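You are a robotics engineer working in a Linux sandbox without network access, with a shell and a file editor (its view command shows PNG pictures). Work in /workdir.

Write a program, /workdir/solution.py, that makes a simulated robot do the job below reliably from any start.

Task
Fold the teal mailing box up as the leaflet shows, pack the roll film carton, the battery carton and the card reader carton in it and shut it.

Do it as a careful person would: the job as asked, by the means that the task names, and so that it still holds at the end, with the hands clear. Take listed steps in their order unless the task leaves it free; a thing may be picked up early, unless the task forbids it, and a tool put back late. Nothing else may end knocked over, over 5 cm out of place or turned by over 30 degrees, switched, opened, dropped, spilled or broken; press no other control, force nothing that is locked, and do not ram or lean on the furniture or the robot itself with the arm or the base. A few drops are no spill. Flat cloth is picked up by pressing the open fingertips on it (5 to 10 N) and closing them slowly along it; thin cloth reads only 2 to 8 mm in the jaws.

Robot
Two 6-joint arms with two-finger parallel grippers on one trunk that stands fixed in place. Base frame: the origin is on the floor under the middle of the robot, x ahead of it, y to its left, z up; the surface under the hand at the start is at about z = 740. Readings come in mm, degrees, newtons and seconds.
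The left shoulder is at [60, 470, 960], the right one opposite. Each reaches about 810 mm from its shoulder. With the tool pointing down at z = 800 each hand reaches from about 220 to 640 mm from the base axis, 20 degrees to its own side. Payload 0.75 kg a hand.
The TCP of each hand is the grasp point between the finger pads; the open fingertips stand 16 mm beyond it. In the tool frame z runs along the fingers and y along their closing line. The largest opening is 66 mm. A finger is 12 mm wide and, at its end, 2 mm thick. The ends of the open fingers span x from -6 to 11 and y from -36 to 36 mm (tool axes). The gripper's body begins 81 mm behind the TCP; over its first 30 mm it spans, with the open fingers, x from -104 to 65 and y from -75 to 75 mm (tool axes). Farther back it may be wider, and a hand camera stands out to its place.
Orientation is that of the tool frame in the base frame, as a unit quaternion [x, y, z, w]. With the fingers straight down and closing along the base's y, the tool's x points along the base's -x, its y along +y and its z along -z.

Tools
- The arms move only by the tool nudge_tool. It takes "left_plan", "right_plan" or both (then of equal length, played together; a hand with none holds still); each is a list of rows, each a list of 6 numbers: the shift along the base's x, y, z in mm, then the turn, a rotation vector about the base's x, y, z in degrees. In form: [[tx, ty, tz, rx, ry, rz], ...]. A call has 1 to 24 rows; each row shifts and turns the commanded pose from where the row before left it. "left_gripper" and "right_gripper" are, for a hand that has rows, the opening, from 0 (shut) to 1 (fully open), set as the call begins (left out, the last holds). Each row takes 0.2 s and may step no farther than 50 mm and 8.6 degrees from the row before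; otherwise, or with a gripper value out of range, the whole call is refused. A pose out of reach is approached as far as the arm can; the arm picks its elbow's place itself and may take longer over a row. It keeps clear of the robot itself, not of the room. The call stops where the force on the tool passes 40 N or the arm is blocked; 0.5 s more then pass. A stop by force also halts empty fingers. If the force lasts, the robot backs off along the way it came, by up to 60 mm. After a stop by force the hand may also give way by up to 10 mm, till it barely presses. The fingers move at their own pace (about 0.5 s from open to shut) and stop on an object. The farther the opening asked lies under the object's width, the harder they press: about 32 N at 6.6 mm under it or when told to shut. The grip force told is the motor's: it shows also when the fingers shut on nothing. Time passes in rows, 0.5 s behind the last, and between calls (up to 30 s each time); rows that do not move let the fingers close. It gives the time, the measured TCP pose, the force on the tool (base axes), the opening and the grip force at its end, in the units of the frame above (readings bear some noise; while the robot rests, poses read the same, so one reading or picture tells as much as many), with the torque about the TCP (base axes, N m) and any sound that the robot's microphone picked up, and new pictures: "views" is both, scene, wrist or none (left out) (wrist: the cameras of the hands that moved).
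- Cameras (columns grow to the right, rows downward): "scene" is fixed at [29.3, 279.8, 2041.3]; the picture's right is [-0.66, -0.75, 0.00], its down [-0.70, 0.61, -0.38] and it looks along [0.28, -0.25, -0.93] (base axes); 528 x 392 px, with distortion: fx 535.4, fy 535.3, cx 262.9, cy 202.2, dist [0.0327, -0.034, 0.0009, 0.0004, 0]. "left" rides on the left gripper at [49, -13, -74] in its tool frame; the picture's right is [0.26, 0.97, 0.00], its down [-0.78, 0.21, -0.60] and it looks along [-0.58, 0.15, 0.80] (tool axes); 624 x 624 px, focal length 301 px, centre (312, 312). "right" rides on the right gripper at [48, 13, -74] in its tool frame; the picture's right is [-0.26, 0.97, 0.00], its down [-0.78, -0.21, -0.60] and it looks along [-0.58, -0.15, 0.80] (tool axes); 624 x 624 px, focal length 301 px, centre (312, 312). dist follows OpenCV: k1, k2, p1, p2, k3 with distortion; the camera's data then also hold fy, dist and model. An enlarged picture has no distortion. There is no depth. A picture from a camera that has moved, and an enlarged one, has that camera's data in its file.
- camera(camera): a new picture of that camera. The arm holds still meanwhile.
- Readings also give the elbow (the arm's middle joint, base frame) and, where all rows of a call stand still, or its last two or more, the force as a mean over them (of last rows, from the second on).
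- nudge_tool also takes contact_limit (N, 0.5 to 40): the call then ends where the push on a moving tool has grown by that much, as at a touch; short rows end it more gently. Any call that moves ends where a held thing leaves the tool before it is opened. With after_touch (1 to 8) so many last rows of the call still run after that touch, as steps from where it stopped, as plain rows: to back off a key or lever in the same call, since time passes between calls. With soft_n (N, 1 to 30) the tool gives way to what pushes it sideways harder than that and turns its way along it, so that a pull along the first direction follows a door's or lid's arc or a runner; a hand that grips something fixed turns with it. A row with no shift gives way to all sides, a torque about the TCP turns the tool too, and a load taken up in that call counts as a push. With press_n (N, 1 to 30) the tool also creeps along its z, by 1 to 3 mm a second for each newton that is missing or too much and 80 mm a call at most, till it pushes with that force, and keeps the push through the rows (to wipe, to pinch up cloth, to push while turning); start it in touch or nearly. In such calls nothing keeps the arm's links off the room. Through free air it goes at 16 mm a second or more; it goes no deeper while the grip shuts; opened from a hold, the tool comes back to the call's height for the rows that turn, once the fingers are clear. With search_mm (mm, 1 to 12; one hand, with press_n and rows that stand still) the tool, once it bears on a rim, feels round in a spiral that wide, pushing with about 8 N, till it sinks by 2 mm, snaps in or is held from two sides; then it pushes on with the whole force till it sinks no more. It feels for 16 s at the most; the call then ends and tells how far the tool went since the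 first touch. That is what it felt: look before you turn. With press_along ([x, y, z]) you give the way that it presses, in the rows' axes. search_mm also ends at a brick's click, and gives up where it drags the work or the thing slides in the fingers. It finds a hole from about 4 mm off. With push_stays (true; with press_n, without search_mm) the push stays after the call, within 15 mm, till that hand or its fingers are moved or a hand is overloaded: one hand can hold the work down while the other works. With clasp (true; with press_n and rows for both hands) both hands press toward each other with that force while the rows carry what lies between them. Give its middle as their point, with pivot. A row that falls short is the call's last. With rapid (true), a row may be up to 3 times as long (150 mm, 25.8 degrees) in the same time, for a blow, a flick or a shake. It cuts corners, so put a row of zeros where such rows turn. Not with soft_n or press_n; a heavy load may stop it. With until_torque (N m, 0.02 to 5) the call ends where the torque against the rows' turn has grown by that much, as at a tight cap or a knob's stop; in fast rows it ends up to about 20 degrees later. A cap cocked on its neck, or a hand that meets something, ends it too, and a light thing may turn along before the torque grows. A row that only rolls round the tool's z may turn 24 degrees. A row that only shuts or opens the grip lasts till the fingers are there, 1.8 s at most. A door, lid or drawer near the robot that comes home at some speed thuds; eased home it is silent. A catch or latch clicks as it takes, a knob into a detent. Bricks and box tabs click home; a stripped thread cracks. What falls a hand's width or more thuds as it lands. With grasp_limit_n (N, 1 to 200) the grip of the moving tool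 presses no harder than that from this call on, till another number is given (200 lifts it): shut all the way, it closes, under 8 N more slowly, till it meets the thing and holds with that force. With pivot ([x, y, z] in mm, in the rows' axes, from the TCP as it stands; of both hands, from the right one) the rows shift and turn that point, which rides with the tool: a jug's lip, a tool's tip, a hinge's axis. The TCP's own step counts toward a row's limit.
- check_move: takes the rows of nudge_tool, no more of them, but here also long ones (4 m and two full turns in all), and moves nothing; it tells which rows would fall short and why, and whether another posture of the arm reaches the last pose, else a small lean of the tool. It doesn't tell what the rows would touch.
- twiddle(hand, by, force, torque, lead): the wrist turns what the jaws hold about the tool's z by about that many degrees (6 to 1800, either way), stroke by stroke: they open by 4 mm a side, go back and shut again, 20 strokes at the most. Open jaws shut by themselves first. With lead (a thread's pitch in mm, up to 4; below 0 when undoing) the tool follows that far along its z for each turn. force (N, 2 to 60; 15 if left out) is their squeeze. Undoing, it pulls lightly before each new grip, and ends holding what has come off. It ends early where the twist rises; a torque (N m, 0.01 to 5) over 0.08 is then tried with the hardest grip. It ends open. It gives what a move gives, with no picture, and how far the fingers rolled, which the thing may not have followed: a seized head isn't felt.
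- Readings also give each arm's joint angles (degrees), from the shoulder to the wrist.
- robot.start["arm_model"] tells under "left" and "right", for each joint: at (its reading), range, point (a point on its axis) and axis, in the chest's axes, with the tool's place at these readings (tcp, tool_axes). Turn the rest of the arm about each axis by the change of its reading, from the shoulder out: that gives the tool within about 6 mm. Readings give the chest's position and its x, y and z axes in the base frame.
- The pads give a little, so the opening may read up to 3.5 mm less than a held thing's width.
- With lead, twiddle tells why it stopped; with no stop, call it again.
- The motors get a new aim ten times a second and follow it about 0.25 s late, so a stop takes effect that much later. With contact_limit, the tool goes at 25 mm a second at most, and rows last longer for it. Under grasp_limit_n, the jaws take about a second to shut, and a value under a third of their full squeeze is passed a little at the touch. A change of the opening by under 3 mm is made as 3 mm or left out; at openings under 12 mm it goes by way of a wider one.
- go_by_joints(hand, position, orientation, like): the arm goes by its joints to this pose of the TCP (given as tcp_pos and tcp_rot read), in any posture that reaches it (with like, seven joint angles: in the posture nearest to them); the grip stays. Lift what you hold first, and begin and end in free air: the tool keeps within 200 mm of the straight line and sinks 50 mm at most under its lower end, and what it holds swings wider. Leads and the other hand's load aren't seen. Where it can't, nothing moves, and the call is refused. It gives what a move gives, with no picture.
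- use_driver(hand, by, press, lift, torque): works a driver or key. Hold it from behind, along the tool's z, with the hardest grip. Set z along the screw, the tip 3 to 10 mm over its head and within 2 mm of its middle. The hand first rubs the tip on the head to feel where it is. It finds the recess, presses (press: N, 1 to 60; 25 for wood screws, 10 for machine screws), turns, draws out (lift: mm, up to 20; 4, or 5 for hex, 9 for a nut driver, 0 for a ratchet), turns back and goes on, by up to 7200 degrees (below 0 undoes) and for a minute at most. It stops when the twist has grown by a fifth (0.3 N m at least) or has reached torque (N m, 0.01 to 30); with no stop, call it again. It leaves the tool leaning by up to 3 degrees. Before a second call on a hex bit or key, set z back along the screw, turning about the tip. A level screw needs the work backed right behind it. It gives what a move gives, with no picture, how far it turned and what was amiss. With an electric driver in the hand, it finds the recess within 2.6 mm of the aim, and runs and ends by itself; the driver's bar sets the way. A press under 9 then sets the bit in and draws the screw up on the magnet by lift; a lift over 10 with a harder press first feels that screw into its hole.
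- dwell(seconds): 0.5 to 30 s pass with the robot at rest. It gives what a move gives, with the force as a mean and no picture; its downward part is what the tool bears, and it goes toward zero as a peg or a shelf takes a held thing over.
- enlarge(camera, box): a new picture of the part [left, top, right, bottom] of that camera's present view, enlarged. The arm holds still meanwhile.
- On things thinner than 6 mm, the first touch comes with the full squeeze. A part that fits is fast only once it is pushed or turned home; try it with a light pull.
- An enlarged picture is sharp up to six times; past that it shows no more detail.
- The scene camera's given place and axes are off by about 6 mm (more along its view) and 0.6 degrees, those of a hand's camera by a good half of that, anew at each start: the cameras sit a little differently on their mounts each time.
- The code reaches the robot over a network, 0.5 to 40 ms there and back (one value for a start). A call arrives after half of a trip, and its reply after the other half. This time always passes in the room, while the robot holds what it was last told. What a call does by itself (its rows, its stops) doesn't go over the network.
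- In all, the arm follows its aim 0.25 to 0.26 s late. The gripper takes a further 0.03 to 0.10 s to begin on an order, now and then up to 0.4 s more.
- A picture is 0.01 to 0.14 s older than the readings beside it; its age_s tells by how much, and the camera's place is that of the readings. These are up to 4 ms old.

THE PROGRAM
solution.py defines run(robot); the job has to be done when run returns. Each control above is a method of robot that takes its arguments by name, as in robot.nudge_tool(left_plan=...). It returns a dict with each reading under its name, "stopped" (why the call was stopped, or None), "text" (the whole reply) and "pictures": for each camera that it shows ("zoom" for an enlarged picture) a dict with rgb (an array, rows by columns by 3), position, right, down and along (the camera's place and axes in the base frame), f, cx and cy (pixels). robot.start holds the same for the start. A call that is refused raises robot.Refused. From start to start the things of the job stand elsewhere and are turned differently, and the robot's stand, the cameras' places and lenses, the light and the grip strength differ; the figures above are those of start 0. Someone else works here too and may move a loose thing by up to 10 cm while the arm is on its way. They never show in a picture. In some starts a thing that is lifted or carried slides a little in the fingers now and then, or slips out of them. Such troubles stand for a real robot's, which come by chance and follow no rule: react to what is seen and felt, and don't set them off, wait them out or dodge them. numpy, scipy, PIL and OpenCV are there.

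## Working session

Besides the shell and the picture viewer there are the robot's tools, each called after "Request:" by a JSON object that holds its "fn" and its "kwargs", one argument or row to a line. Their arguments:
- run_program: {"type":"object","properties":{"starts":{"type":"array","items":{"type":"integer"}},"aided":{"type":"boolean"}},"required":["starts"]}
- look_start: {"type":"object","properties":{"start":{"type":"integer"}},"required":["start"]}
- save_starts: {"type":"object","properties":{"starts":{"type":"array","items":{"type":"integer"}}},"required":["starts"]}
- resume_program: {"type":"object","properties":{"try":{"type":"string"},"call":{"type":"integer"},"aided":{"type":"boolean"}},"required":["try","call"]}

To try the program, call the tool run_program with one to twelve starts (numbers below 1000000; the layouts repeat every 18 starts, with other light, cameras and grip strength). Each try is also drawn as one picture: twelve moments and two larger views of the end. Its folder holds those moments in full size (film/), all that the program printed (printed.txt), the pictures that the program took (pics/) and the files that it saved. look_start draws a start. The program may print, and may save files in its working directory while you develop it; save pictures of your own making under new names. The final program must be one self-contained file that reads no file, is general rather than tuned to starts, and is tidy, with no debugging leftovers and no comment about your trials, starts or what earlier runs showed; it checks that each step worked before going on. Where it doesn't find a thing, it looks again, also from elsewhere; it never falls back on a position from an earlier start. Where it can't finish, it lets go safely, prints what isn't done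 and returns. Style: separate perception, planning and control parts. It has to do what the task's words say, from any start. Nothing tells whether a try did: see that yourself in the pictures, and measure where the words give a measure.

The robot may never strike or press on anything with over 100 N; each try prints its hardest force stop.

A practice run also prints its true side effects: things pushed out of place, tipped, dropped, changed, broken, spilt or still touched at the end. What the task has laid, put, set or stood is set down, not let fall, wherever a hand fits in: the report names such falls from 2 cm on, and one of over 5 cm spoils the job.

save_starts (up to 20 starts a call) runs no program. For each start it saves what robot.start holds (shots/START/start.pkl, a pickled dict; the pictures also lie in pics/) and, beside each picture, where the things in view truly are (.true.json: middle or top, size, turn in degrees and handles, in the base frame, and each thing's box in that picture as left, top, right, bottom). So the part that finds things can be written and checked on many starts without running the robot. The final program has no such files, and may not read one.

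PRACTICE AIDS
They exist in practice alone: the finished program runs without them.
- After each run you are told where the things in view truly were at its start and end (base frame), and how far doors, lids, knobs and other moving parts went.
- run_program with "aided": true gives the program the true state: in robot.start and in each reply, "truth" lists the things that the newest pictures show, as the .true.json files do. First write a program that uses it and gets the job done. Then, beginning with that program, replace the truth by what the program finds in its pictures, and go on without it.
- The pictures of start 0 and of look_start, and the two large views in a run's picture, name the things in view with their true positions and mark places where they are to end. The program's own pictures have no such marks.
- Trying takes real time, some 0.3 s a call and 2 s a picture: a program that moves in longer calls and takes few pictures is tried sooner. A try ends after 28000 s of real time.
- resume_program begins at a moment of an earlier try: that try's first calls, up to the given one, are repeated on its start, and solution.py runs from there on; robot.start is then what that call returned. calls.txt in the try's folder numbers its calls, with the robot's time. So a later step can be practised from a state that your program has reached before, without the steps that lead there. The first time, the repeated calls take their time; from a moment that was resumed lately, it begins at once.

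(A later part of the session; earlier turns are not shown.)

```bash
cd /workdir; cat dev/g_rig.py dev/i_hands.py dev/j_eyes.py dev/z_dev.py
```

```text
class Trouble(Exception):
    """A step could not be done."""


NO_PUSH = np.zeros(3)


class Mark:
    """A pose that the tool is to pass, the force (N) it is to push with there, the speed (mm/s) of the way
    and, if the fingers are to move, their opening (mm) for the way."""

    def __init__(self, tool, push=NO_PUSH, speed=150.0, opening=None):
        self.tool, self.push, self.speed, self.opening = tool, np.asarray(push, float), speed, opening

    def seen_from(self, frame):
        return Mark(frame @ self.tool, frame[:3, :3] @ self.push, self.speed, self.opening)


class Arm:
    """One arm's state. Its paths list, for each row of 0.2 s, the true joint angles and the tool's push."""

    SAG = vec(0, 0.203, 0.088, 0.705, 0.6, 0)
    REST = vec(0, 0.147, 0.086, 0, 0, 0)
    FRICTION = vec(0.138, 0.57, 0.076, 0.106, 0.238, 0.168)
    LOAD_FRICTION = vec(0, 0.084, 0.102, 0, 0, 0)
    GIVE = vec(0.25, 0.21, 0.14, 0.8, 0.48, 2.0)

    def __init__(self, hand):
        self.hand = hand
        self.told = Kinematics(hand)
        self.model = ArmModel(hand)
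        self.readings = self.sent = self.wanted = None
        self.heading, self.strain, self.adrift = np.ones(6), np.zeros(6), True
        self.opening, self.asked_opening, self.push = 66.0, 66.0, NO_PUSH

    def update(self, reply):
        q = np.delete(reply[self.hand + "_joint angles"], 2)
        told = pose(reply[self.hand + "_tcp_pos"], Rotation.from_quat(reply[self.hand + "_tcp_rot"]).as_matrix())
        finer = self.told.solve(told, q)
        self.readings = (finer + q) / 2 if finer is not None and np.abs(finer - q).max() < 0.5 else q
        self.opening = reply[self.hand + "_opening"]

    def reset(self):
        """After a stop the robot aims at about where it is."""
        self.wanted, self.strain, self.heading, self.adrift = self.readings, np.zeros(6), np.zeros(6), True
        self.sent = self.command(self.joints, NO_PUSH)

    @property
    def pinching(self):
        return self.opening > self.asked_opening + 1.2

    @property
    def stance(self):
        return self.aim, self.push

    @property
    def kin(self):
        return self.model.kin

    @property
    def joints(self):
        return self.readings + self.model.offset

    @property
    def aim(self):
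        return self.wanted + self.model.offset

    @property
    def tool(self):
        return self.kin.forward(self.joints)

    @property
    def aimed_tool(self):
        return self.kin.forward(self.aim)

    def strain_of(self, joints, push):
        return self.GIVE * (push @ self.kin.jacobian(joints)[:3]) / 1000

    def command(self, joints, push):
        """The joint command that brings the soft joints to these angles, against weight and friction,
        while the tool pushes with this force."""
        wanted = joints - self.model.offset
        strain = self.strain_of(joints, push)
        step = wanted + strain - self.wanted - self.strain
        self.heading = np.where(np.abs(step) > 0.004, np.sign(step), self.heading)
        self.wanted, self.strain, self.push = wanted, strain, push
        load = self.told.weight_torques(wanted)
        drag = self.FRICTION + self.LOAD_FRICTION * np.abs(load)
        return wanted + strain - self.SAG * load - self.REST + self.heading * drag

    def rows(self, path):
        rows = []
        for joints, push in path:
            command = self.command(joints, push)
            a, b = self.told.forward(self.sent), self.told.forward(command)
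            row = np.r_[b[:3, 3] - a[:3, 3], rotvec(b[:3, :3] @ a[:3, :3].T)]
            excess = max(np.linalg.norm(row[:3]) / 49.5, np.linalg.norm(row[3:]) / 8.5)
            if excess > 1:
                row /= excess
                command = self.told.solve(pose(a[:3, 3] + row[:3], turn(row[3:]) @ a[:3, :3]), command)
            rows.append(row.tolist())
            self.sent = command
        return rows

    def line(self, marks, start=None):
        """A path along straight lines through these marks."""
        q, push = start or self.stance
        a, path = self.kin.forward(q), []
        for mark in marks:
            b = mark.tool
            steps = max(np.linalg.norm(b[:3, 3] - a[:3, 3]) / (0.2 * mark.speed), np.linalg.norm(mark.push - push) / 13,
                        np.linalg.norm(rotvec(b[:3, :3] @ a[:3, :3].T)) / min(6.0, 2.0 + 0.04 * mark.speed), 0.5)
            steps = int(np.ceil(steps - 0.05))
            for s in np.arange(1, steps + 1) / steps:
                q = self.kin.solve(blend(a, b, s), q)
                if self.kin.margin(q) < 1:
                    raise Trouble(f"the {self.hand} hand can't reach {b[:3, 3].round()}")
                path.append((q, push + s * (mark.push - push)))
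            a, push = b, mark.push
        return path

    def swing(self, goal, start=None):
        """A path that is straight in the joints."""
        start = self.aim if start is None else start
        poses = [self.kin.forward(start + s * (goal - start)) for s in np.linspace(0, 1, 13)]
        steps = max(max(np.linalg.norm(b[:3, 3] - a[:3, 3]) / 36, np.linalg.norm(rotvec(b @ inverse(a))) / 7)
                    for a, b in zip(poses, poses[1:])) * 12
        steps = int(max(steps, np.abs(goal - start).max() / 10)) + 1
        return [(start + (goal - start) * (i + 1) / steps, NO_PUSH) for i in range(steps)]


class Rig:
    """Talks to the robot."""

    def __init__(self, robot):
        self.robot = robot
        self.arms = {hand: Arm(hand) for hand in HANDS}
        self.note(robot.start)

    def note(self, reply):
        self.reply = reply
        for arm in self.arms.values():
            if arm.hand + "_tcp_pos" in reply:
                arm.update(reply)
        return reply

    def call(self, name, **arguments):
        return self.note(getattr(self.robot, name)(**arguments))

    def jump(self, hand, joints):
        """Goes by the joints, which also makes the commanded pose known."""
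        arm = self.arms[hand]
        arm.wanted = arm.readings
        command = arm.command(joints, NO_PUSH)
        goal = arm.told.forward(command)
        self.call("go_by_joints", hand=hand, position=goal[:3, 3].tolist(),
                  orientation=Rotation.from_matrix(goal[:3, :3]).as_quat().tolist(),
                  like=np.insert(command, 2, 0).tolist())
        arm.sent, arm.adrift = command, False

    def play(self, paths, openings=None, rest=0, carrying=False, **options):
        """Plays the hands' paths together, with the fingers set to these openings (mm) as they begin."""
        openings = openings or {}
        paths = {hand: list(paths.get(hand) or [self.arms[hand].stance]) for hand in {**paths, **openings}}
        length, first = max(map(len, paths.values())) + rest, 0
        while first < length:
            arguments = dict(options)
            for hand, path in paths.items():
                path += [path[-1]] * (length - len(path))
                arguments[hand + "_plan"] = self.arms[hand].rows(path[first:first + 24])
                if hand in openings:
                    self.arms[hand].asked_opening = min(openings[hand], 66.0)
                    arguments[hand + "_gripper"] = self.arms[hand].asked_opening / 66.0
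            reply = self.call("nudge_tool", **arguments)
            reason = reply["stopped"] or ("a pose was out of reach" if "short by" in reply["text"] else None)
            if not reason:
                first += 24
                continue
            for hand, arm in self.arms.items():
                paths.setdefault(hand, [arm.stance])
                arm.reset()
            if carrying or "left the tool" not in reason:
                raise Trouble("a move was cut short: " + reason)
            first += int(re.search(r"row (\d+)", reason + " row 1").group(1))

    def picture(self, camera):
        return Picture(self.call("camera", camera=camera)["pictures"][camera])

    def close_up(self, camera_pose, points):
        """The scene camera's enlarged picture of these points."""
        whole = self.robot.start["pictures"]["scene"]
        height, width = whole["rgb"].shape[:2]
        p = apply(inverse(camera_pose), points)
        pixels = p[:, :2] / p[:, 2:] * whole["f"] + (whole["cx"], whole["cy"])
        low = np.clip(pixels.min(0) - 6, 0, (width - 40, height - 40))
        high = np.clip(pixels.max(0) + 6, low + 40, (width, height))
        return Picture(self.call("enlarge", camera="scene", box=[int(v) for v in (*low, *high)])["pictures"]["zoom"])


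class World:
    """What is known of the box: its pose, its creases' angles, which of them have been bent, and the cartons in it
    (in its frame). `far` tells how far ahead the table is known to be free."""

    def __init__(self):
        self.box, self.far = flat_pose(0, 0, 0, TABLE_Z), Room.FAR
        self.angles, self.creased, self.packed = dict.fromkeys(CREASES, 0.0), set(), {}

    def expect(self, **angles):
        self.angles.update(angles)
        self.creased.update(angles)

    def corners(self, margin=0.0):
        points = np.concatenate([apply(self.box @ m, np.c_[PANELS[name][3], np.zeros(len(PANELS[name][3]))])
                                 for name, m in panel_poses(self.angles).items()])
        return np.concatenate([points + margin * vec(x, y, 0) for x in (-1, 1) for y in (-1, 1)])

    def room(self):
        return Room(self.box, self.angles, self.far, [carton.seen_from(self.box) for carton in self.packed.values()])


def other(hand):
    return HANDS[1 - HANDS.index(hand)]


class Hands:
    """Chooses strokes for the two hands and moves the hands along them."""

    def __init__(self, rig, world):
        self.rig, self.world, self.arms = rig, world, rig.arms
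        eye = vec(*rig.robot.start["pictures"]["scene"]["position"])
        self.parked = {hand: parking(arm, eye) for hand, arm in self.arms.items()}

    def team(self, work, *helps):
        """The working hand, its stroke, and the other hand's stroke for each of its jobs. Each argument gives
        the strokes that an arm has to choose from."""
        best, box, room = (-np.inf,), self.world.box, self.world.room()
        for hand, arm in self.arms.items():
            helper = self.arms[other(hand)]
            choices = rated(arm, work(arm), box, room)
            if choices:
                worth, *strokes = best_team(choices, *(rated(helper, job(helper), box, room) for job in helps))
                best = max(best, (worth, hand, *strokes), key=lambda choice: choice[0])
        if best[0] == -np.inf:
            raise Trouble("the hands find no way to share the work")
        return best[1:]

    def beside(self, hand, strokes, busy=Stroke(0), *runs):
        """The best of these strokes for one hand while the other stays where it is or goes on with its stroke."""
        partner, box = self.arms[other(hand)], self.world.box
        tools = [partner.tool] + [mark.tool for mark in busy.marks(box, *runs)]
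        staying = ENOUGH, Stroke(0), swept(tools, round(partner.opening))
        stroke = best_pair([staying], rated(self.arms[hand], strokes, box, self.world.room()))[2]
        if stroke is None:
            raise Trouble(f"there is no room for the {hand} hand")
        return stroke

    def holding(self, spots, force=26):
        return lambda arm: holds(arm, self.world.box, spots, force)

    def travel(self, hand, tool, opening):
        arm = self.arms[hand]
        if arm.adrift:
            self.rig.jump(hand, arm.aim)
        self.rig.play({hand: route(arm, tool, opening, self.world.room(), self.arms[other(hand)])}, {hand: opening})

    def reach(self, hand, stroke):
        """Brings a hand through free air to where a stroke begins."""
        self.travel(hand, stroke.marks(self.world.box)[0].tool, stroke.opening)

    def move(self, hand, *marks, **options):
        self.rig.play({hand: self.arms[hand].line(marks)}, **options)

    def perform(self, hand, stroke, *runs, **options):
        for opening, marks in groupby(stroke.marks(self.world.box, *runs), lambda mark: mark.opening):
            self.move(hand, *marks, openings=None if opening is None else {hand: opening}, **options)

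    def lean_on(self, hand, force, rest=2, **options):
        """The hand stays where it is aimed and pushes with this force, given in the box's frame."""
        self.move(hand, Mark(self.arms[hand].aimed_tool, self.world.box[:3, :3] @ force), rest=rest, **options)

    def rise(self, *hands, by=50):
        """Stops pushing and lifts the hands; an arm that is stretched far draws in as it rises."""
        paths = {}
        for hand in hands:
            arm = self.arms[hand]
            here = arm.aimed_tool
            here[:2, 3] = arm.tool[:2, 3]
            inward = unit(arm.kin.shoulder - here[:3, 3]) * (1, 1, 0)
            tops = [pose(by * (EZ + share * inward)) @ here for share in (0, 0.3, 0.8)]
            top = next((top for top in tops if arm.kin.margin(arm.kin.solve(top, arm.aim)) > 2), here)
            paths[hand] = arm.line([Mark(here), Mark(top)])
        self.rig.play(paths)

    def let_go(self):
        """Frees both hands from whatever they pinch or press."""
        openings = {hand: arm.opening + 22 for hand, arm in self.arms.items() if arm.pinching}
        if openings:
            self.rig.play({}, openings, rest=2, grasp_limit_n=200)
        self.rise(*HANDS, by=60)

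    def withdraw(self):
        """Takes both hands away to their own sides."""
        paths = {}
        for hand, arm in self.arms.items():
            if arm.adrift:
                self.rig.jump(hand, arm.aim)
            if np.abs(arm.aim - self.parked[hand]).max() > 3:
                paths[hand] = route(arm, arm.kin.forward(self.parked[hand]), 0, self.world.room(), None, forced=True)
        if paths:
            self.rig.play(paths)
class Eyes:
    """Takes pictures and keeps the knowledge of the world up to date."""

    def __init__(self, rig, hands, world):
        self.rig, self.hands, self.world, self.arms = rig, hands, world, rig.arms
        self.scene = Picture(rig.robot.start["pictures"]["scene"]).told_pose

    def scene_view(self, points):
        return self.rig.close_up(self.scene, points), self.scene

    def hand_view(self, hand):
        arm = self.arms[hand]
        return self.rig.picture(hand), arm.model.camera(arm.readings)

    def view_from_above(self, hand, point, height):
        self.hands.withdraw()
        self.hands.travel(hand, overlook(self.arms[hand], point, height), 66)
        return self.hand_view(hand)

    def sight_blank(self, hand):
        """Views the flat blank from many postures of one arm."""
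        arm, box = self.arms[hand], self.world.box
        errors, sightings = np.eye(4), []
        for q in survey_postures(arm, box):
            self.rig.play({hand: arm.swing(q)}, {hand: 66}, rest=2, views="wrist")
            guess = arm.model.camera(arm.readings)
            fit = Fit(Picture(self.rig.reply["pictures"][hand]), guess @ errors, box, {},
                      spread_of(camera=(8, 4))).run((40, 30, 16, 8, 4))
            if fit.share() > 0.7:
                errors = inverse(guess) @ fit.state()[0]
                sightings.append((hand, arm.readings, inverse(box) @ fit.state()[0], fit.spread()[:6, :6]))
        self.rig.play({hand: arm.swing(self.hands.parked[hand])})
        return sightings

    def survey(self):
        """Finds the flat blank and, with it as a target, how the arms and the cameras truly stand."""
        world = self.world
        for hand in HANDS:
            self.rig.jump(hand, self.hands.parked[hand])
        for attempt in range(4):
            view = (self.rig.picture("scene"), self.scene) if attempt < 2 else \
                self.view_from_above(HANDS[attempt % 2], vec(400, 100, TABLE_Z), 300)
            world.box = search_box(*view, [world.angles], TABLE_Z, range(0, 360, 4))[1]
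            self.hands.withdraw()
            picture, _ = self.scene_view(world.corners(25))
            overview = Fit(picture, self.scene, world.box, {}, spread_of(camera=(6, 0.6), box=(6, 2))).run((24, 12, 6, 4))
            if overview.share() < 0.6:
                continue
            camera, world.box, _ = overview.state()
            sightings = [self.sight_blank(hand) for hand in HANDS]
            if min(map(len, sightings)) < 4 or astray(self.scene_view(world.corners(25))[0], *overview.state()) > 0.15:
                continue
            models, box = calibrate(sum(sightings, []), world.box)
            for hand, arm in self.arms.items():
                arm.model = models[hand]
            guess, world.box = box @ inverse(world.box) @ camera, box
            self.scene = Fit(picture, guess, box, {}, spread_of(camera=(6, 0.6))).run((6, 4)).state()[0]
            world.far = max(world.far, world.corners()[:, 0].max() - 30)
            return
        raise Trouble("the flat blank isn't found")

    def fits(self, doubtful):
        """Fits of the box, each from a wider search or from another place than the one before."""
        world = self.world
        shapes, yaws = [world.angles], yaw_of(world.box) + np.arange(-60, 61, 4)
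        if "back" in world.creased:
            shapes += [{**world.angles, **guess, "flap": 53.0} for guess in COVER_GUESSES]
            yaws = yaw_of(world.box) + np.arange(-24, 25, 6)

        def searched(view):
            return search_box(*view, shapes, world.box[2, 3], yaws)[::-1]

        def fitted(view, sureness, box, angles):
            return best_fit(*view, sureness, box, angles, world.creased, doubtful)

        yield fitted(self.scene_view(world.corners(30)), (0.1, 0.01), world.box, world.angles)
        world.box, world.angles = searched((self.rig.picture("scene"), self.scene))
        yield fitted(self.scene_view(world.corners(30)), (0.1, 0.01), world.box, world.angles)
        for hand in HANDS:
            view = self.view_from_above(hand, world.corners().mean(0) * (1, 1, 0) + TABLE_Z * EZ, 290)
            yield fitted(view, (0.5, 0.15), *searched(view))

    def look(self, *doubtful):
        """Finds how the box stands now; the doubtful creases may stand at any angle."""
        self.hands.withdraw()
        world, best = self.world, (-np.inf, None)
        for fit in self.fits(doubtful):
            best = max(best, (fit.share() - 2 * astray(fit.picture, *fit.state()), fit), key=lambda entry: entry[0])
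            if best[0] > 0.45:
                break
        if best[0] < 0.1:
            raise Trouble("the box isn't seen clearly")
        _, box, world.angles = best[1].state()
        world.box = flat_pose(*box[:2, 3], yaw_of(box), world.box[2, 3])

    def confirm(self):
        """Makes sure that the box still lies where it was seen."""
        world = self.world
        if astray(*self.scene_view(world.corners(30)), world.box, world.angles) > 0.3:
            raise Trouble("the box has been moved")

    def find(self, name, anyhow, shunned):
        """Finds a carton on the table; `anyhow` if it may have fallen. It isn't at the shunned places."""
        table = self.world.box[2, 3]
        low, high = vec(210, -480), vec(690, 260 if anyhow else 80)
        found = []
        for point in (None, (400, -300, table), (540, -200, table), (380, -80, table)):
            view = self.scene_view(block(*zip(low, high), (table, table), 200)) if point is None else \
                self.view_from_above("right", vec(*point), 240)
            found.append(find_carton(*view, name, low, high, [table + BOARD], anyhow, shunned))
            if found[-1].clearness > 0.42:
                break
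        return max(found, key=lambda carton: carton.clearness)

    def find_below(self, hand, carton, levels):
        """The carton as the hand's camera sees it near where it is expected; None if it doesn't show."""
        middle = carton.place[:2, 3]
        seen = find_carton(*self.hand_view(hand), carton.name, middle - 45, middle + 45, levels,
                           turned_over=carton.size[2] != CARTONS[carton.name][2])
        return seen if seen.clearness > 0.4 else None

    def find_in_hand(self, hand, carton, grip):
        """The tool's pose in the frame of the carton that it holds."""
        picture, _ = self.hand_view(hand)
        camera = grip @ self.arms[hand].model.mount
        colour = carton_colour(picture, carton.name, picture.f / np.linalg.norm(camera[:3, 3]))
        seen = max((fit_carton(picture, camera, colour, carton.name, carton.size, 0.0, vec(x, 0, 0)) for x in (-10, 0, 10)),
                   key=lambda seen: seen.clearness)
        return seen
import pickle,time,base64,os,traceback,builtins
np.set_printoptions(precision=1,suppress=True,linewidth=220)
LOG=open('log.txt','w'); CALLS=[]; JOB=[None]; BASE=[0]; TRUTH={}; T0=time.time()
def log(*a): builtins.print(*a,file=LOG,flush=True)
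def print(*a): builtins.print(*a); log('PRINT',*a)
SHORT={'left side':'sideL','right side':'sideR','left front ear':'earFL','right front ear':'earFR','left back ear':'earBL','right back ear':'earBR','front wall':'front','wall top':'top','inner wall':'inner','back wall':'back','lid':'lid','lid flap':'flap','left lid wing':'wingL','right lid wing':'wingR'}
def truth(): return {t['name'].replace('teal mailing box','').strip():t for t in JOB[0].rig.reply.get('truth',[])}
def tstr():
    T=truth()
    s=('T '+' '.join('%.0f'%v for v in (*T['']['centre'][:2],T['']['yaw']))+(f"/{T['']['tilt']}" if T['']['tilt'] else '') if '' in T else 'T')
    return s+' '+' '.join(f"{SHORT[n]}={t['now']:.0f}" for n,t in sorted(T.items()) if n in SHORT and abs(t['now'])>1.5)
def ncall(): return len(CALLS)+BASE[0]
def astr(a): return ' '.join(f'{k}={v:.0f}' for k,v in a.items() if abs(v)>2)
def tipstr(h):
    job=JOB[0]; a=job.arms[h]; B=job.world.box; p=apply(inverse(B)@a.tool,(3,0,16)); w=apply(inverse(B)@a.aimed_tool,(3,0,16))
    f=lambda v:' '.join('%.0f'%x for x in v)
    return f"{h[0].upper()}[{f(p)}] e[{f(p-w)}] F[{f(vec(*job.rig.reply[h+'_force'])@B[:3,:3])}] o{a.opening:.1f}"
TAG=['']; NOW=[0]
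_call=Rig.call
def call(self,name,**kw):
    r=_call(self,name,**kw); NOW[0]=r.get('t',NOW[0])
    CALLS.append((name,kw,{k:(v if k!='pictures' else {c:{a:(b if a!='rgb' else cv2.imencode('.png',b)[1]) for a,b in p.items()} for c,p in v.items()}) for k,v in r.items()},{h:(a.sent,a.wanted,a.heading,a.model.errors) for h,a in self.arms.items()}))
    if name in('nudge_tool','go_by_joints','dwell') and not os.environ.get('DRY'):
        for l in r['text'].split('\n'):
            if not l.startswith(('t:','left_','right_','chest','left joints','right joints')): log(f'  #{ncall()} !!',l[:160])
        if name=='nudge_tool' and TAG[0] not in('travel','withdraw','survey','rise'): log(f'  #{ncall()}',TAG[0],*[tipstr(h) for h in HANDS if h+'_plan' in kw],tstr())
    return r
Rig.call=call
def tagged(cls,name,label=None):
    f=getattr(cls,name)
    def g(self,*a,**k):
        old=TAG[0]; TAG[0]=label(*a) if label else name
        try: return f(self,*a,**k)
        finally: TAG[0]=old
    setattr(cls,name,g)
for n in('travel','withdraw','rise','lean_on'): tagged(Hands,n)
tagged(Eyes,'survey'); tagged(Hands,'perform',lambda h,s,*r:'+'.join(r or s.runs))
for n in('pick','put','drag','roll_front'): tagged(Job,n)
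def after(owner,name,note):
    f=owner[name] if isinstance(owner,dict) else getattr(owner,name)
    def g(*a,**k):
        r=f(*a,**k); note(r,*a); return r
    owner.__setitem__(name,g) if isinstance(owner,dict) else setattr(owner,name,g)
def show(fit,*a):
    c,b,an=fit.state(); os.makedirs('fits',exist_ok=True)
    log(f'  #{ncall()} fit {fit.share():.2f} as {astray(fit.picture,c,b,an):.2f} box',b[:2,3],round(yaw_of(b),1),astr(an),'|',tstr())
    cv2.imwrite(f'fits/{ncall():03d}.jpg',draw_fit(fit)); pickle.dump((a[1:],CALLS[-1][2].get('pictures')),open(f'fits/{ncall():03d}.pkl','wb'))
def cstr(c,*a):
    if c is None: return log(f'  #{ncall()} carton None')
    t=truth().get(c.name+' carton'); log(f'  #{ncall()} carton',c.name,c.place[:3,3],round(yaw_of(c.place),1),c.size[1],'c%.2f'%c.clearness,'| T',t and (t['centre'],t['yaw'],t.get('tilt')))
G=globals()
after(G,'best_fit',show); after(G,'find_carton',cstr); after(Eyes,'find_in_hand',cstr)
after(G,'best_team',lambda r,*a:log('  worth %.1f'%r[0]) if r[0]>-np.inf else None)
after(G,'calibrate',lambda r,s,b:log('  calib',len(s),r[1][:3,3],round(yaw_of(r[1]),1),tstr()))
after(G,'astray',lambda r,*a:log(f'  #{ncall()} astray %.2f'%r) if r>0.15 else None)
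_attempt=Job.attempt
def attempt(self,what,action,*things):
    checkpoint(self,ncall()); log(f"== #{ncall()} t={NOW[0]:.0f} real={time.time()-T0:.0f}",what,self.tries[what],*[(t[:2,3],round(yaw_of(t))) for t in things if not isinstance(t,str)])
    if STOP and STOP(self,what): raise SystemExit
    return _attempt(self,what,action,*things)
Job.attempt=attempt; STOP=None
def checkpoint(job,name):
    os.makedirs('ck',exist_ok=True); w=dict(job.world.__dict__); w['packed']={k:c.__dict__ for k,c in w['packed'].items()}
    scene=dict(job.rig.robot.start['pictures']['scene']); scene['rgb']=np.zeros(scene['rgb'].shape[:2]+(0,),'u1')
    arms={h:{**{k:v for k,v in a.__dict__.items() if k not in('model','told')},'errors':a.model.errors} for h,a in job.arms.items()}
    pickle.dump(dict(n=ncall(),world=w,arms=arms,scene=scene,cam=job.eyes.scene,tries=dict(job.tries),parked=job.hands.parked),open(f'ck/{name:03d}.pkl','wb'))
def restore(robot,blob):
    st=pickle.loads(base64.b64decode(blob)); BASE[0]=st['n']; robot.start.setdefault('pictures',{})['scene']=st['scene']
    job=Job.__new__(Job); job.rig=Rig.__new__(Rig); job.rig.robot=robot; job.arms=job.rig.arms={h:Arm(h) for h in HANDS}; job.rig.reply=robot.start
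    job.world=World(); job.world.__dict__.update(st['world']); job.world.packed={k:Carton(**c) for k,c in job.world.packed.items()}
    job.hands=Hands(job.rig,job.world); job.hands.parked=st['parked']
    job.eyes=Eyes.__new__(Eyes); job.eyes.__dict__.update(rig=job.rig,hands=job.hands,world=job.world,arms=job.arms,scene=st['cam'],survey=lambda:None)
    job.tries=Counter({k:min(v,1) for k,v in st['tries'].items()} if KEEP else {}); job.shunned=[]
    for h,a in st['arms'].items(): job.arms[h].model=ArmModel(h,a.pop('errors')); job.arms[h].__dict__.update(a)
    return job
KEEP=False
_run=run; _Job=Job
def run(robot):
    job=JOB[0]=restore(robot,BLOB) if 'BLOB' in G else _Job(robot)
    G['Job']=lambda r:job
    try: main(job) if 'main' in G else _run(robot)
    except SystemExit: pass
    except Exception: log(traceback.format_exc()); builtins.print('CRASH')
    finally: pickle.dump(CALLS,open('log.pkl','wb')); log('end real s',round(time.time()-T0),'t',NOW[0],dict(job.tries))
```

```bash
cd /workdir; sed -n 310,486p dev/h_plan.py
```

```text
    if abs(left) < 50:
        return station
    yaw = yaw_of(box) + left / np.ceil(abs(left) / 42)
    return flat_pose(378, 175, yaw, box[2, 3]) @ pose((0, -58, 0))


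def stages_between(box, goal):
    shift = inverse(box) @ goal
    steps = int((np.linalg.norm(shift[:2, 3]) + 2.5 * abs(yaw_of(shift))) / 15) + 1
    return [blend(box, goal, s) for s in np.linspace(0, 1, steps + 1)]


def drags(arm, stages, room, force=9):
    """Strokes, in the base frame, that press a fingertip on the card and slide it through these poses."""
    box = stages[0]
    own = -arm.kin.sign * stages[len(stages) // 2][1, :2]
    spots = [np.clip((0, 40) + radius * own, (-65, -100), (65, 200)) for radius in (85, 135, 45)]
    for margin, stroke, _ in rated(arm, holds(arm, box, spots, force), box, room):
        last = stroke.runs["press"][-1]
        way = [(stage @ last.tool)[:3, 3] for stage in stages]
        pull = 0.8 * force * unit(way[-1] - way[0] + 1e-6)
        yield Stroke(0, stroke.cost + (ENOUGH - margin) / 2, moves=PANELS, press=stroke.marks(box),
                     slide=[Mark(stage @ last.tool, last.push + pull) for stage in stages])


def tows(arm, stages):
    """Strokes, in the base frame, that pinch the double front wall and slide the box through these poses."""
    for along, lean, tilt, flip in product((0, -30, 30), (0, 14, -14, 28, -28), (0, 6), (1, -1)):
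        axes = turn(EX * tilt) @ turn(EY * lean) @ facing(-EZ, flip * EX)
        over, on = (placed((along, -68, z), axes) for z in (75, 38))
        yield Stroke(36, abs(along) / 30 + abs(lean) / 14 + tilt / 3 + 5 * (arm.kin.sign * stages[0][1, 1] < 0),
                     moves=PANELS,
                     grip=[Mark(stages[0] @ over), Mark(stages[0] @ on)] + [Mark(stages[0] @ on, opening=0)] * 5,
                     slide=[Mark(stage @ on, speed=100) for stage in stages],
                     ease=[Mark(stages[-1] @ on, opening=36)] * 2 + [Mark(stages[-1] @ over, opening=36)])


def normal_at(frame, angle):
    return frame[:3, :3] @ (0, -sind(angle), cosd(angle))


def radial_at(frame, angle):
    return frame[:3, :3] @ (0, cosd(angle), sind(angle))


class Scoop:
    """Open jaws across a crease, with the inner face of the outer finger behind the panel's free edge."""

    def __init__(self, frame, length, along, lean, side, opening, tilt=11):
        self.frame, self.length, self.along, self.opening = frame, length, along, opening
        self.axes = frame[:3, :3] @ turn(EX * -tilt) @ turn(EY * lean) @ np.diag([-side, side, -1.0])
        self.tip = lowest_tip(self.axes, opening, side)

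    def at(self, angle, radius, lift=-CARD / 2):
        return placed(on_arc(self.frame, angle, radius, self.along, lift), self.axes, self.tip)

    def bearing_on(self, angle, squeeze):
        """On the edge of the panel at this angle, pushing toward the crease and against the crease's spring."""
        return Mark(self.at(angle, self.length), 220 / self.length * normal_at(self.frame, angle)
                    - squeeze * radial_at(self.frame, angle))

    def behind(self, angle, depth=9.0, beyond=0.0):
        """Reaching this far down behind the panel's edge."""
        slant = min(angle + 17, 90)
        return self.at(angle, self.length + beyond - depth * sind(slant), -CARD / 2 - depth * cosd(slant))

    def runs(self):
        """`scoop` lifts the edge by friction. If it slides off, it leaves a gap that the finger gets into the
        next time; `back` leads there."""
        inward = -self.frame[:3, 1]
        beside, against = self.at(0, self.length + 5, -2.5), self.at(0, self.length, -2.5)
        top = 22 + 750 / self.length
        return dict(scoop=[Mark(self.at(0, self.length + 7, 12)), Mark(beside, speed=50)] + [Mark(beside, -12 * EZ)] * 2
                    + [Mark(against, -14 * EZ + force * inward) for force in (8, 18, 18)]
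                    + [Mark(against, -3 * EZ + 13 * inward)]
                    + [self.bearing_on(top * s, 12 - 2 * s) for s in (0.1, 0.25, 0.42, 0.6, 0.8, 1)],
                    back=[Mark(self.at(top, self.length + 18), speed=100)])

    def runs_from(self, first, deepest):
        """`fold` gets behind the raised edge and takes it all the way; `ease` lets it come back."""
        first = max(first, 8)
        return dict(fold=[Mark(self.behind(first, beyond=9 * (first < 30)), speed=80), Mark(self.behind(first + 1), speed=60)]
                    + [Mark(self.behind(a), 5 * normal_at(self.frame, a) - 3 * radial_at(self.frame, a), 80)
                       for a in np.linspace(first + 9, deepest, int(deepest - first) // 12)]
                    + [Mark(self.behind(deepest), -18 * EZ)] * 2 * (deepest > 160),
                    ease=[Mark(self.behind(a)) for a in np.arange(deepest - 18, 0.59 * deepest - 35, -18)])


def scoop_choices(frame, length, places, opening=56):
    for (rank, along), lean, side in product(enumerate(places), (0, 12, -12, 25, -25), (1, -1)):
        yield Scoop(frame, length, along, lean, side, opening), 1.5 * rank + (abs(lean) < 5)


def scoops(angles, name, length, places, deepest, opening=56):
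    """Strokes that fold a panel up from the table, press its crease and let it come back."""
    for scoop, cost in scoop_choices(crease_frame(angles, name), length, places, opening):
        grip = length - 10
        yield Stroke(scoop.opening, cost, **scoop.runs(),
                     fold=[scoop.bearing_on(a, 7) for a in (48, 60)]
                     + [Mark(scoop.at(a, grip)) for a in np.arange(72, deepest + 1, 11)],
                     ease=[Mark(scoop.at(a, grip)) for a in np.arange(deepest - 18, 35, -18)])


def refolds(angles, name, length, places, deepest):
    """Strokes that fold a panel further which already stands off the table."""
    for scoop, cost in scoop_choices(crease_frame(angles, name), length, places, 64):
        yield Stroke(64, cost, **scoop.runs_from(angles[name] - 10, deepest))


def levers(angles, name, length, places, deepest, press=28):
    """Strokes that fold a panel with one finger holding down the panel it hangs on. The jaws pinch between that
    fingertip and the free edge and rock over, which lifts the edge; then the outer finger takes it all the way."""
    frame = crease_frame(angles, name)
    for scoop, cost in scoop_choices(frame, length, places, 64):
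        side = np.sign(scoop.axes[:, 1] @ frame[:3, 1])

        def rocked(rock, span, height=0.0, force=0.0, back=61 - length, **more):
            axes = turn(frame[:3, 0] * (rock + 11)) @ scoop.axes
            pivot = apply(frame, (scoop.along, -back, CARD / 2 + height))
            return Mark(placed(pivot, axes, lowest_tip(axes, span, -side)), -force * EZ, **more)

        def lifted(angle):
            return rocked(angle, length + 2, 0, press, back=3, speed=30)

        yield Stroke(64, cost,
                     press=[rocked(-2, 64, 15), rocked(-2, 64, speed=40), rocked(-2, 64, 0, press)],
                     pinch=[rocked(-2, 61, 0, press, opening=0)] * 3 + [rocked(-1, 54, 0, press, back=9, opening=0)] * 2,
                     lift=[lifted(a) for a in (3, 10, 18, 27, 36, 44)],
                     back=[rocked(36, 64, 4, back=8, opening=64)] * 2 + [Mark(scoop.at(25, length + 14), opening=64)],
                     **scoop.runs_from(15, deepest))


def on_inner_wall(front, top, inner, radius, along=0.0):
    """A point on the outer face of the inner wall with the three creases at these angles, the way into
    that face, and the way along it toward its end."""
    m = panel_poses(dict(front=front, top=top, inner=inner))["inner"]
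    return apply(m, (along, PANELS["inner"][1][1] - radius, 0)), m[:3, 2], -m[:3, 1]


def inner_scoops(angles, deepest):
    """Strokes that raise the end of the inner wall off the table."""
    for scoop, cost in scoop_choices(crease_frame(angles, "front"), 111.7, (0, -15, 15)):
        def at(front, top, inner):
            point, into, outward = on_inner_wall(front, top, inner, 52.1, -scoop.along)
            return Mark(placed(point, scoop.axes, scoop.tip), 4 * into - 8 * outward, 80)

        yield Stroke(scoop.opening, cost, **scoop.runs(), fold=[at(5, 38, 17), at(0, deepest, 17)],
                     ease=[Mark(placed((-scoop.along, -190, 50), scoop.axes, scoop.tip))])


def inner_creasings(angles):
    """Strokes that crease the inner wall alone. The flank of the shut fingers bears on its raised end and swings
    it up while pushing hard toward the front wall, which keeps the strip between the two flat."""
    hinge = vec(0, PANELS["top"][1][1], CARD / 2)
    resting = on_inner_wall(angles["front"], angles["top"], angles["inner"], 52.1)[0]
    for lean, flip, last_tilt in product((0, 12, -12, 24, -24), (1, -1), (15, 8, 0)):
        def at(end, force=NO_PUSH, tilt=0.0):
            axes = turn(EX * -tilt) @ turn(EY * lean) @ facing(-EZ, flip * EX)
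            return Mark(touching(axes, end, EY, 14), force, 50)

        def bearing_on(top, inner, force):
            end, into, _ = on_inner_wall(0, top, inner, 52.1)
            return at(end, force * unit(hinge - end) + min(6, top / 3) * into, last_tilt * inner / 90)

        start = np.maximum(resting, (0, -np.inf, 19))
        yield Stroke(0, abs(lean) / 24 + (15 - last_tilt) / 4,
                     press=[at(start - 12 * EY), at(start), at(start, 8 * unit(hinge - start)), bearing_on(12, 8, 16)],
                     fold=[bearing_on(15, inner, force) for inner, force in
                           ((12, 25), (22, 25), (35, 22), (48, 18), (60, 15), (72, 13), (84, 12))],
                     ease=[at(on_inner_wall(0, 15, 84, 52.1)[0], tilt=last_tilt), at(on_inner_wall(0, 5, 30, 62)[0] + 12 * EZ)])


def rolls(angles, along):
    """Strokes in which one finger stands the front wall up and tips the inner wall over the ears (`tip`), and later
    rolls it down while the other finger comes down outside the front wall, till the two pinch the walls together."""
    edge = on_inner_wall(angles["front"], angles["top"], angles["inner"], 55)[0]
    for lean, tilt in product((0, 12, -12, 24, -24), (15, 24)):
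```

```bash
cd /workdir; cut -c1-200 runs/052_start0/log.txt | head -90
```

```text
  calib 13 [406.5  69.3 740.5] -36.4 T 409 68 -37 
== #20 t=59 real=88 sliding the box 0 (array([308., 155.]), 7)
  #24 drag L[-22 123 2] e[-1 0 -1] F[-4 1 14] o0.0 R[35 -91 3] e[0 0 0] F[0 5 11] o0.0 T 409 68 -37 
  #25 drag L[-232 86 3] e[-2 1 0] F[10 0 1] o0.0 R[-45 -31 4] e[-2 1 1] F[4 -19 11] o0.0 T 327 156 -2 
  #28 fit 0.94 as 0.05 box [323.4 157.5] -1.9  | T 327 156 -2 
== #28 t=85 real=130 sliding the box 0 (array([308., 155.]), 7)
  #33 drag L[6 125 3] e[-0 0 -0] F[2 -1 12] o0.0 R[-9 -96 3] e[0 -1 0] F[-1 -4 11] o0.0 T 327 156 -2 
  #34 drag L[-30 121 3] e[-1 0 -0] F[10 -5 -0] o0.0 R[-8 -102 4] e[2 -4 1] F[4 15 2] o0.0 T 318 152 4 
  #35 drag L[4 125 3] e[-2 0 0] F[2 -4 1] o0.0 R[-8 -98 4] e[2 -3 1] F[2 4 0] o0.0 T 318 152 4 
  #36 drag L[4 125 3] e[-2 0 0] F[1 -1 0] o0.0 R[-12 -96 4] e[-2 -1 1] F[1 0 0] o0.0 T 318 152 4 
  #39 fit 0.94 as 0.04 box [314.7 153. ] 4.0  | T 318 152 4 
== #39 t=110 real=166 folding the right side wall 1
  worth 12.3
  #43 press R[-0 -46 4] e[-0 -1 1] F[5 6 21] o0.0 T 318 152 4 
  #45 scoop L[92 -7 31] e[-12 -2 -8] F[10 -5 -6] o55.9 T 318 152 4 
  #46 back L[118 -5 49] e[-0 0 -1] F[-1 1 -5] o55.9 T 318 152 4 
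  #47 scoop L[91 -7 32] e[-13 -2 -7] F[8 -5 -7] o55.9 T 318 152 4 
  #48 back L[117 -6 50] e[-1 -1 -0] F[-1 -0 -5] o55.9 T 318 152 4 
  #49 scoop L[92 -7 33] e[-12 -2 -6] F[9 -5 -7] o55.9 T 318 152 4 
  #50 back L[117 -5 49] e[-1 -0 -0] F[-1 -0 -6] o55.9 T 318 152 4 
  #51 scoop L[91 -7 32] e[-12 -2 -7] F[9 -6 -6] o55.9 T 318 152 4 
  #52 back L[118 -5 49] e[-0 -0 -1] F[-1 0 -6] o55.9 T 318 152 4 
PRINT While folding the right side wall: the finger doesn't get under the card
  #56 fit 0.95 as 0.04 box [314.6 153.2] 4.2  | T 318 152 4 
== #56 t=153 real=230 folding the right side wall 2
  worth 12.2
  #60 press R[0 -46 4] e[0 -1 1] F[5 6 23] o0.0 T 318 152 4 
  #62 scoop L[91 -7 32] e[-12 -2 -7] F[9 -6 -8] o55.9 T 318 152 4 
  #63 back L[117 -5 49] e[-1 -0 -1] F[-1 -1 -6] o55.9 T 318 152 4 
  #64 scoop L[92 -7 32] e[-11 -2 -8] F[9 -6 -6] o55.9 T 318 152 4 
  #65 back L[118 -5 48] e[-0 -0 -1] F[-1 0 -6] o55.9 T 318 152 4 
  #66 scoop L[92 -7 33] e[-11 -2 -7] F[9 -6 -6] o55.9 T 317 152 4 
  #67 back L[118 -7 50] e[0 -2 -0] F[-1 1 -6] o55.9 T 317 152 4 
  #68 scoop L[93 -8 33] e[-11 -3 -6] F[9 -6 -7] o55.9 T 317 152 4 
  #69 back L[118 -5 49] e[-0 -0 -1] F[-0 -0 -6] o55.9 T 317 152 4 
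PRINT While folding the right side wall: the finger doesn't get under the card
  #73 fit 0.96 as 0.05 box [314.3 153.2] 4.2  | T 317 152 4 
== #73 t=196 real=288 folding the right side wall 3
  worth 12.3
  #77 press R[-1 -45 4] e[-0 0 1] F[4 7 22] o0.0 T 317 152 4 
  #79 scoop L[92 -7 33] e[-11 -2 -7] F[8 -6 -7] o55.9 T 317 152 4 
  #80 back L[118 -6 49] e[0 -1 -1] F[-0 -1 -6] o55.9 T 317 152 4 
  #81 scoop L[103 -6 38] e[-0 -1 -1] F[17 -7 -6] o56.9 T 317 152 4 sideR=34
  #82 fold L[32 -7 38] e[9 -2 5] F[5 -1 9] o56.1 T 317 152 4 sideR=135
  #83 ease L[93 -7 38] e[1 -2 1] F[-9 5 1] o55.9 T 317 152 4 sideR=69
  #87 fit 0.91 as 0.04 box [313.8 153.2] 4.4 sideR=68 | T 317 152 4 
== #87 t=233 real=344 sliding the box 0 (array([395., 155.]), 7)
  #93 drag L[10 124 3] e[1 -1 -0] F[2 -0 14] o0.0 R[-12 -89 6] e[-1 1 0] F[4 6 14] o0.0 T 317 152 4 
  #94 drag L[87 120 3] e[4 0 -0] F[-10 4 9] o0.0 R[78 -97 6] e[4 -2 1] F[-13 -9 9] o0.0 T 381 156 8 sideR=68
  #95 drag L[12 124 3] e[4 -0 -0] F[3 0 8] o0.0 R[-7 -92 6] e[4 -2 1] F[-1 -1 11] o0.0 T 381 156 8 sideR=68
  #96 drag L[12 124 3] e[3 -0 -0] F[1 1 9] o0.0 R[-7 -92 6] e[4 -2 1] F[-5 -8 9] o0.0 T 381 156 8 sideR=68
  #97 drag L[10 125 3] e[2 0 -0] F[1 2 9] o0.0 R[-8 -92 6] e[3 -2 0] F[-1 -6 11] o0.0 T 380 156 8 sideR=68
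  #100 fit 0.90 as 0.02 box [376.8 157.5] 8.1 sideR=67 | T 380 156 8 
== #100 t=261 real=381 sliding the box 0 (array([395., 155.]), 7)
  #105 drag L[11 123 3] e[-0 -1 -0] F[2 -1 15] o0.0 R[-18 -94 4] e[0 -0 1] F[4 6 8] o0.0 T 380 156 8 
  #106 drag L[35 118 3] e[4 -0 -0] F[-9 6 8] o0.0 R[3 -102 3] e[5 -3 0] F[-12 -9 12] o0.0 T 397 153 9 
  #107 drag L[15 124 3] e[4 -0 -0] F[3 1 8] o0.0 R[-13 -97 3] e[5 -3 0] F[5 5 14] o0.0 T 397 153 9 
  #108 drag L[15 124 3] e[4 -0 -0] F[4 1 13] o0.0 R[-13 -97 3] e[5 -3 0] F[-0 -7 11] o0.0 T 397 153 9 
  #109 drag L[15 124 3] e[4 -0 -0] F[5 -1 12] o0.0 R[-14 -97 3] e[4 -3 0] F[7 -1 12] o0.0 T 397 153 9 
  #112 fit 0.93 as 0.02 box [393.3 154.5] 9.2 sideR=67 | T 396 153 9 
== #112 t=287 real=417 folding the left side wall 1
  worth -6.4
  worth 5.0
  #115 press L[1 45 3] e[1 -0 -0] F[1 1 25] o0.0 T 396 153 9 sideR=68
  #118 scoop R[-88 -48 38] e[15 -8 -1] F[-3 -3 -6] o55.6 T 397 153 9 sideR=68
  #119 back R[-116 -40 51] e[2 1 1] F[8 13 -4] o55.6 T 397 153 9 sideR=68
  #120 scoop R[-88 -48 39] e[16 -7 -0] F[-0 -0 -5] o55.6 T 398 154 10 sideR=68
  #121 back R[-118 -40 50] e[-0 1 0] F[8 12 -5] o55.6 T 398 154 10 sideR=68
  #122 scoop R[-89 -49 38] e[15 -8 -1] F[-2 -3 -6] o55.6 T 399 154 10 sideR=68
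  #123 back R[-117 -40 50] e[1 0 0] F[7 12 -4] o55.6 T 399 154 10 sideR=68
  #124 scoop R[-89 -48 38] e[15 -7 -1] F[-2 -2 -6] o55.6 T 400 154 11 sideR=68
  #125 back R[-117 -40 50] e[1 0 -0] F[9 12 -4] o55.6 T 400 154 11 sideR=68
PRINT While folding the left side wall: the finger doesn't get under the card
  #128 fit 0.91 as 0.02 box [396.  155.5] 10.8 sideR=67 | T 399 154 11 
== #128 t=326 real=485 sliding the box 0 (array([395., 155.]), 7)
  #133 drag L[10 124 3] e[0 -0 -0] F[0 0 18] o0.0 R[-17 -94 3] e[-1 -0 0] F[-5 -4 11] o0.0 T 399 154 11 
  #134 drag L[21 122 3] e[4 -1 -0] F[-9 6 9] o0.0 R[-28 -90 4] e[-4 2 1] F[12 6 1] o0.0 T 395 155 9 
  #135 drag L[14 124 2] e[4 -0 -1] F[1 2 10] o0.0 R[-21 -92 4] e[-4 2 1] F[-4 -3 2] o0.0 T 395 155 9 
  #136 drag L[14 124 2] e[4 -0 -1] F[0 2 11] o0.0 R[-17 -94 4] e[-1 -0 1] F[0 1 1] o0.0 T 395 155 9 
  #137 drag L[13 124 3] e[3 -0 -0] F[1 1 10] o0.0 R[-16 -94 5] e[0 -1 2] F[-0 0 -1] o0.0 T 394 155 9 
  #141 fit 0.90 as 0.02 box [390.5 156.4] 9.2 sideR=67 | T 394 155 9 
== #141 t=356 real=520 folding the left side wall 2
  worth -7.0
  worth 4.9
  #144 press L[1 44 3] e[1 -1 -0] F[2 -0 23] o0.0 T 394 155 9 sideR=68
  #147 scoop R[-88 -47 38] e[16 -7 -1] F[-2 -2 -6] o56.1 T 395 156 10 sideR=68
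  #148 back R[-116 -39 49] e[2 2 -0] F[7 13 -6] o56.1 T 395 156 10 sideR=68
  #149 scoop R[-88 -47 39] e[16 -7 0] F[-3 -2 -4] o56.1 T 396 156 10 sideR=68
  #150 back R[-117 -40 50] e[1 1 -0] F[8 12 -4] o56.1 T 396 156 10 sideR=68
  #151 scoop R[-88 -47 39] e[15 -7 0] F[-3 -3 -5] o56.1 T 397 157 11 sideR=68
```

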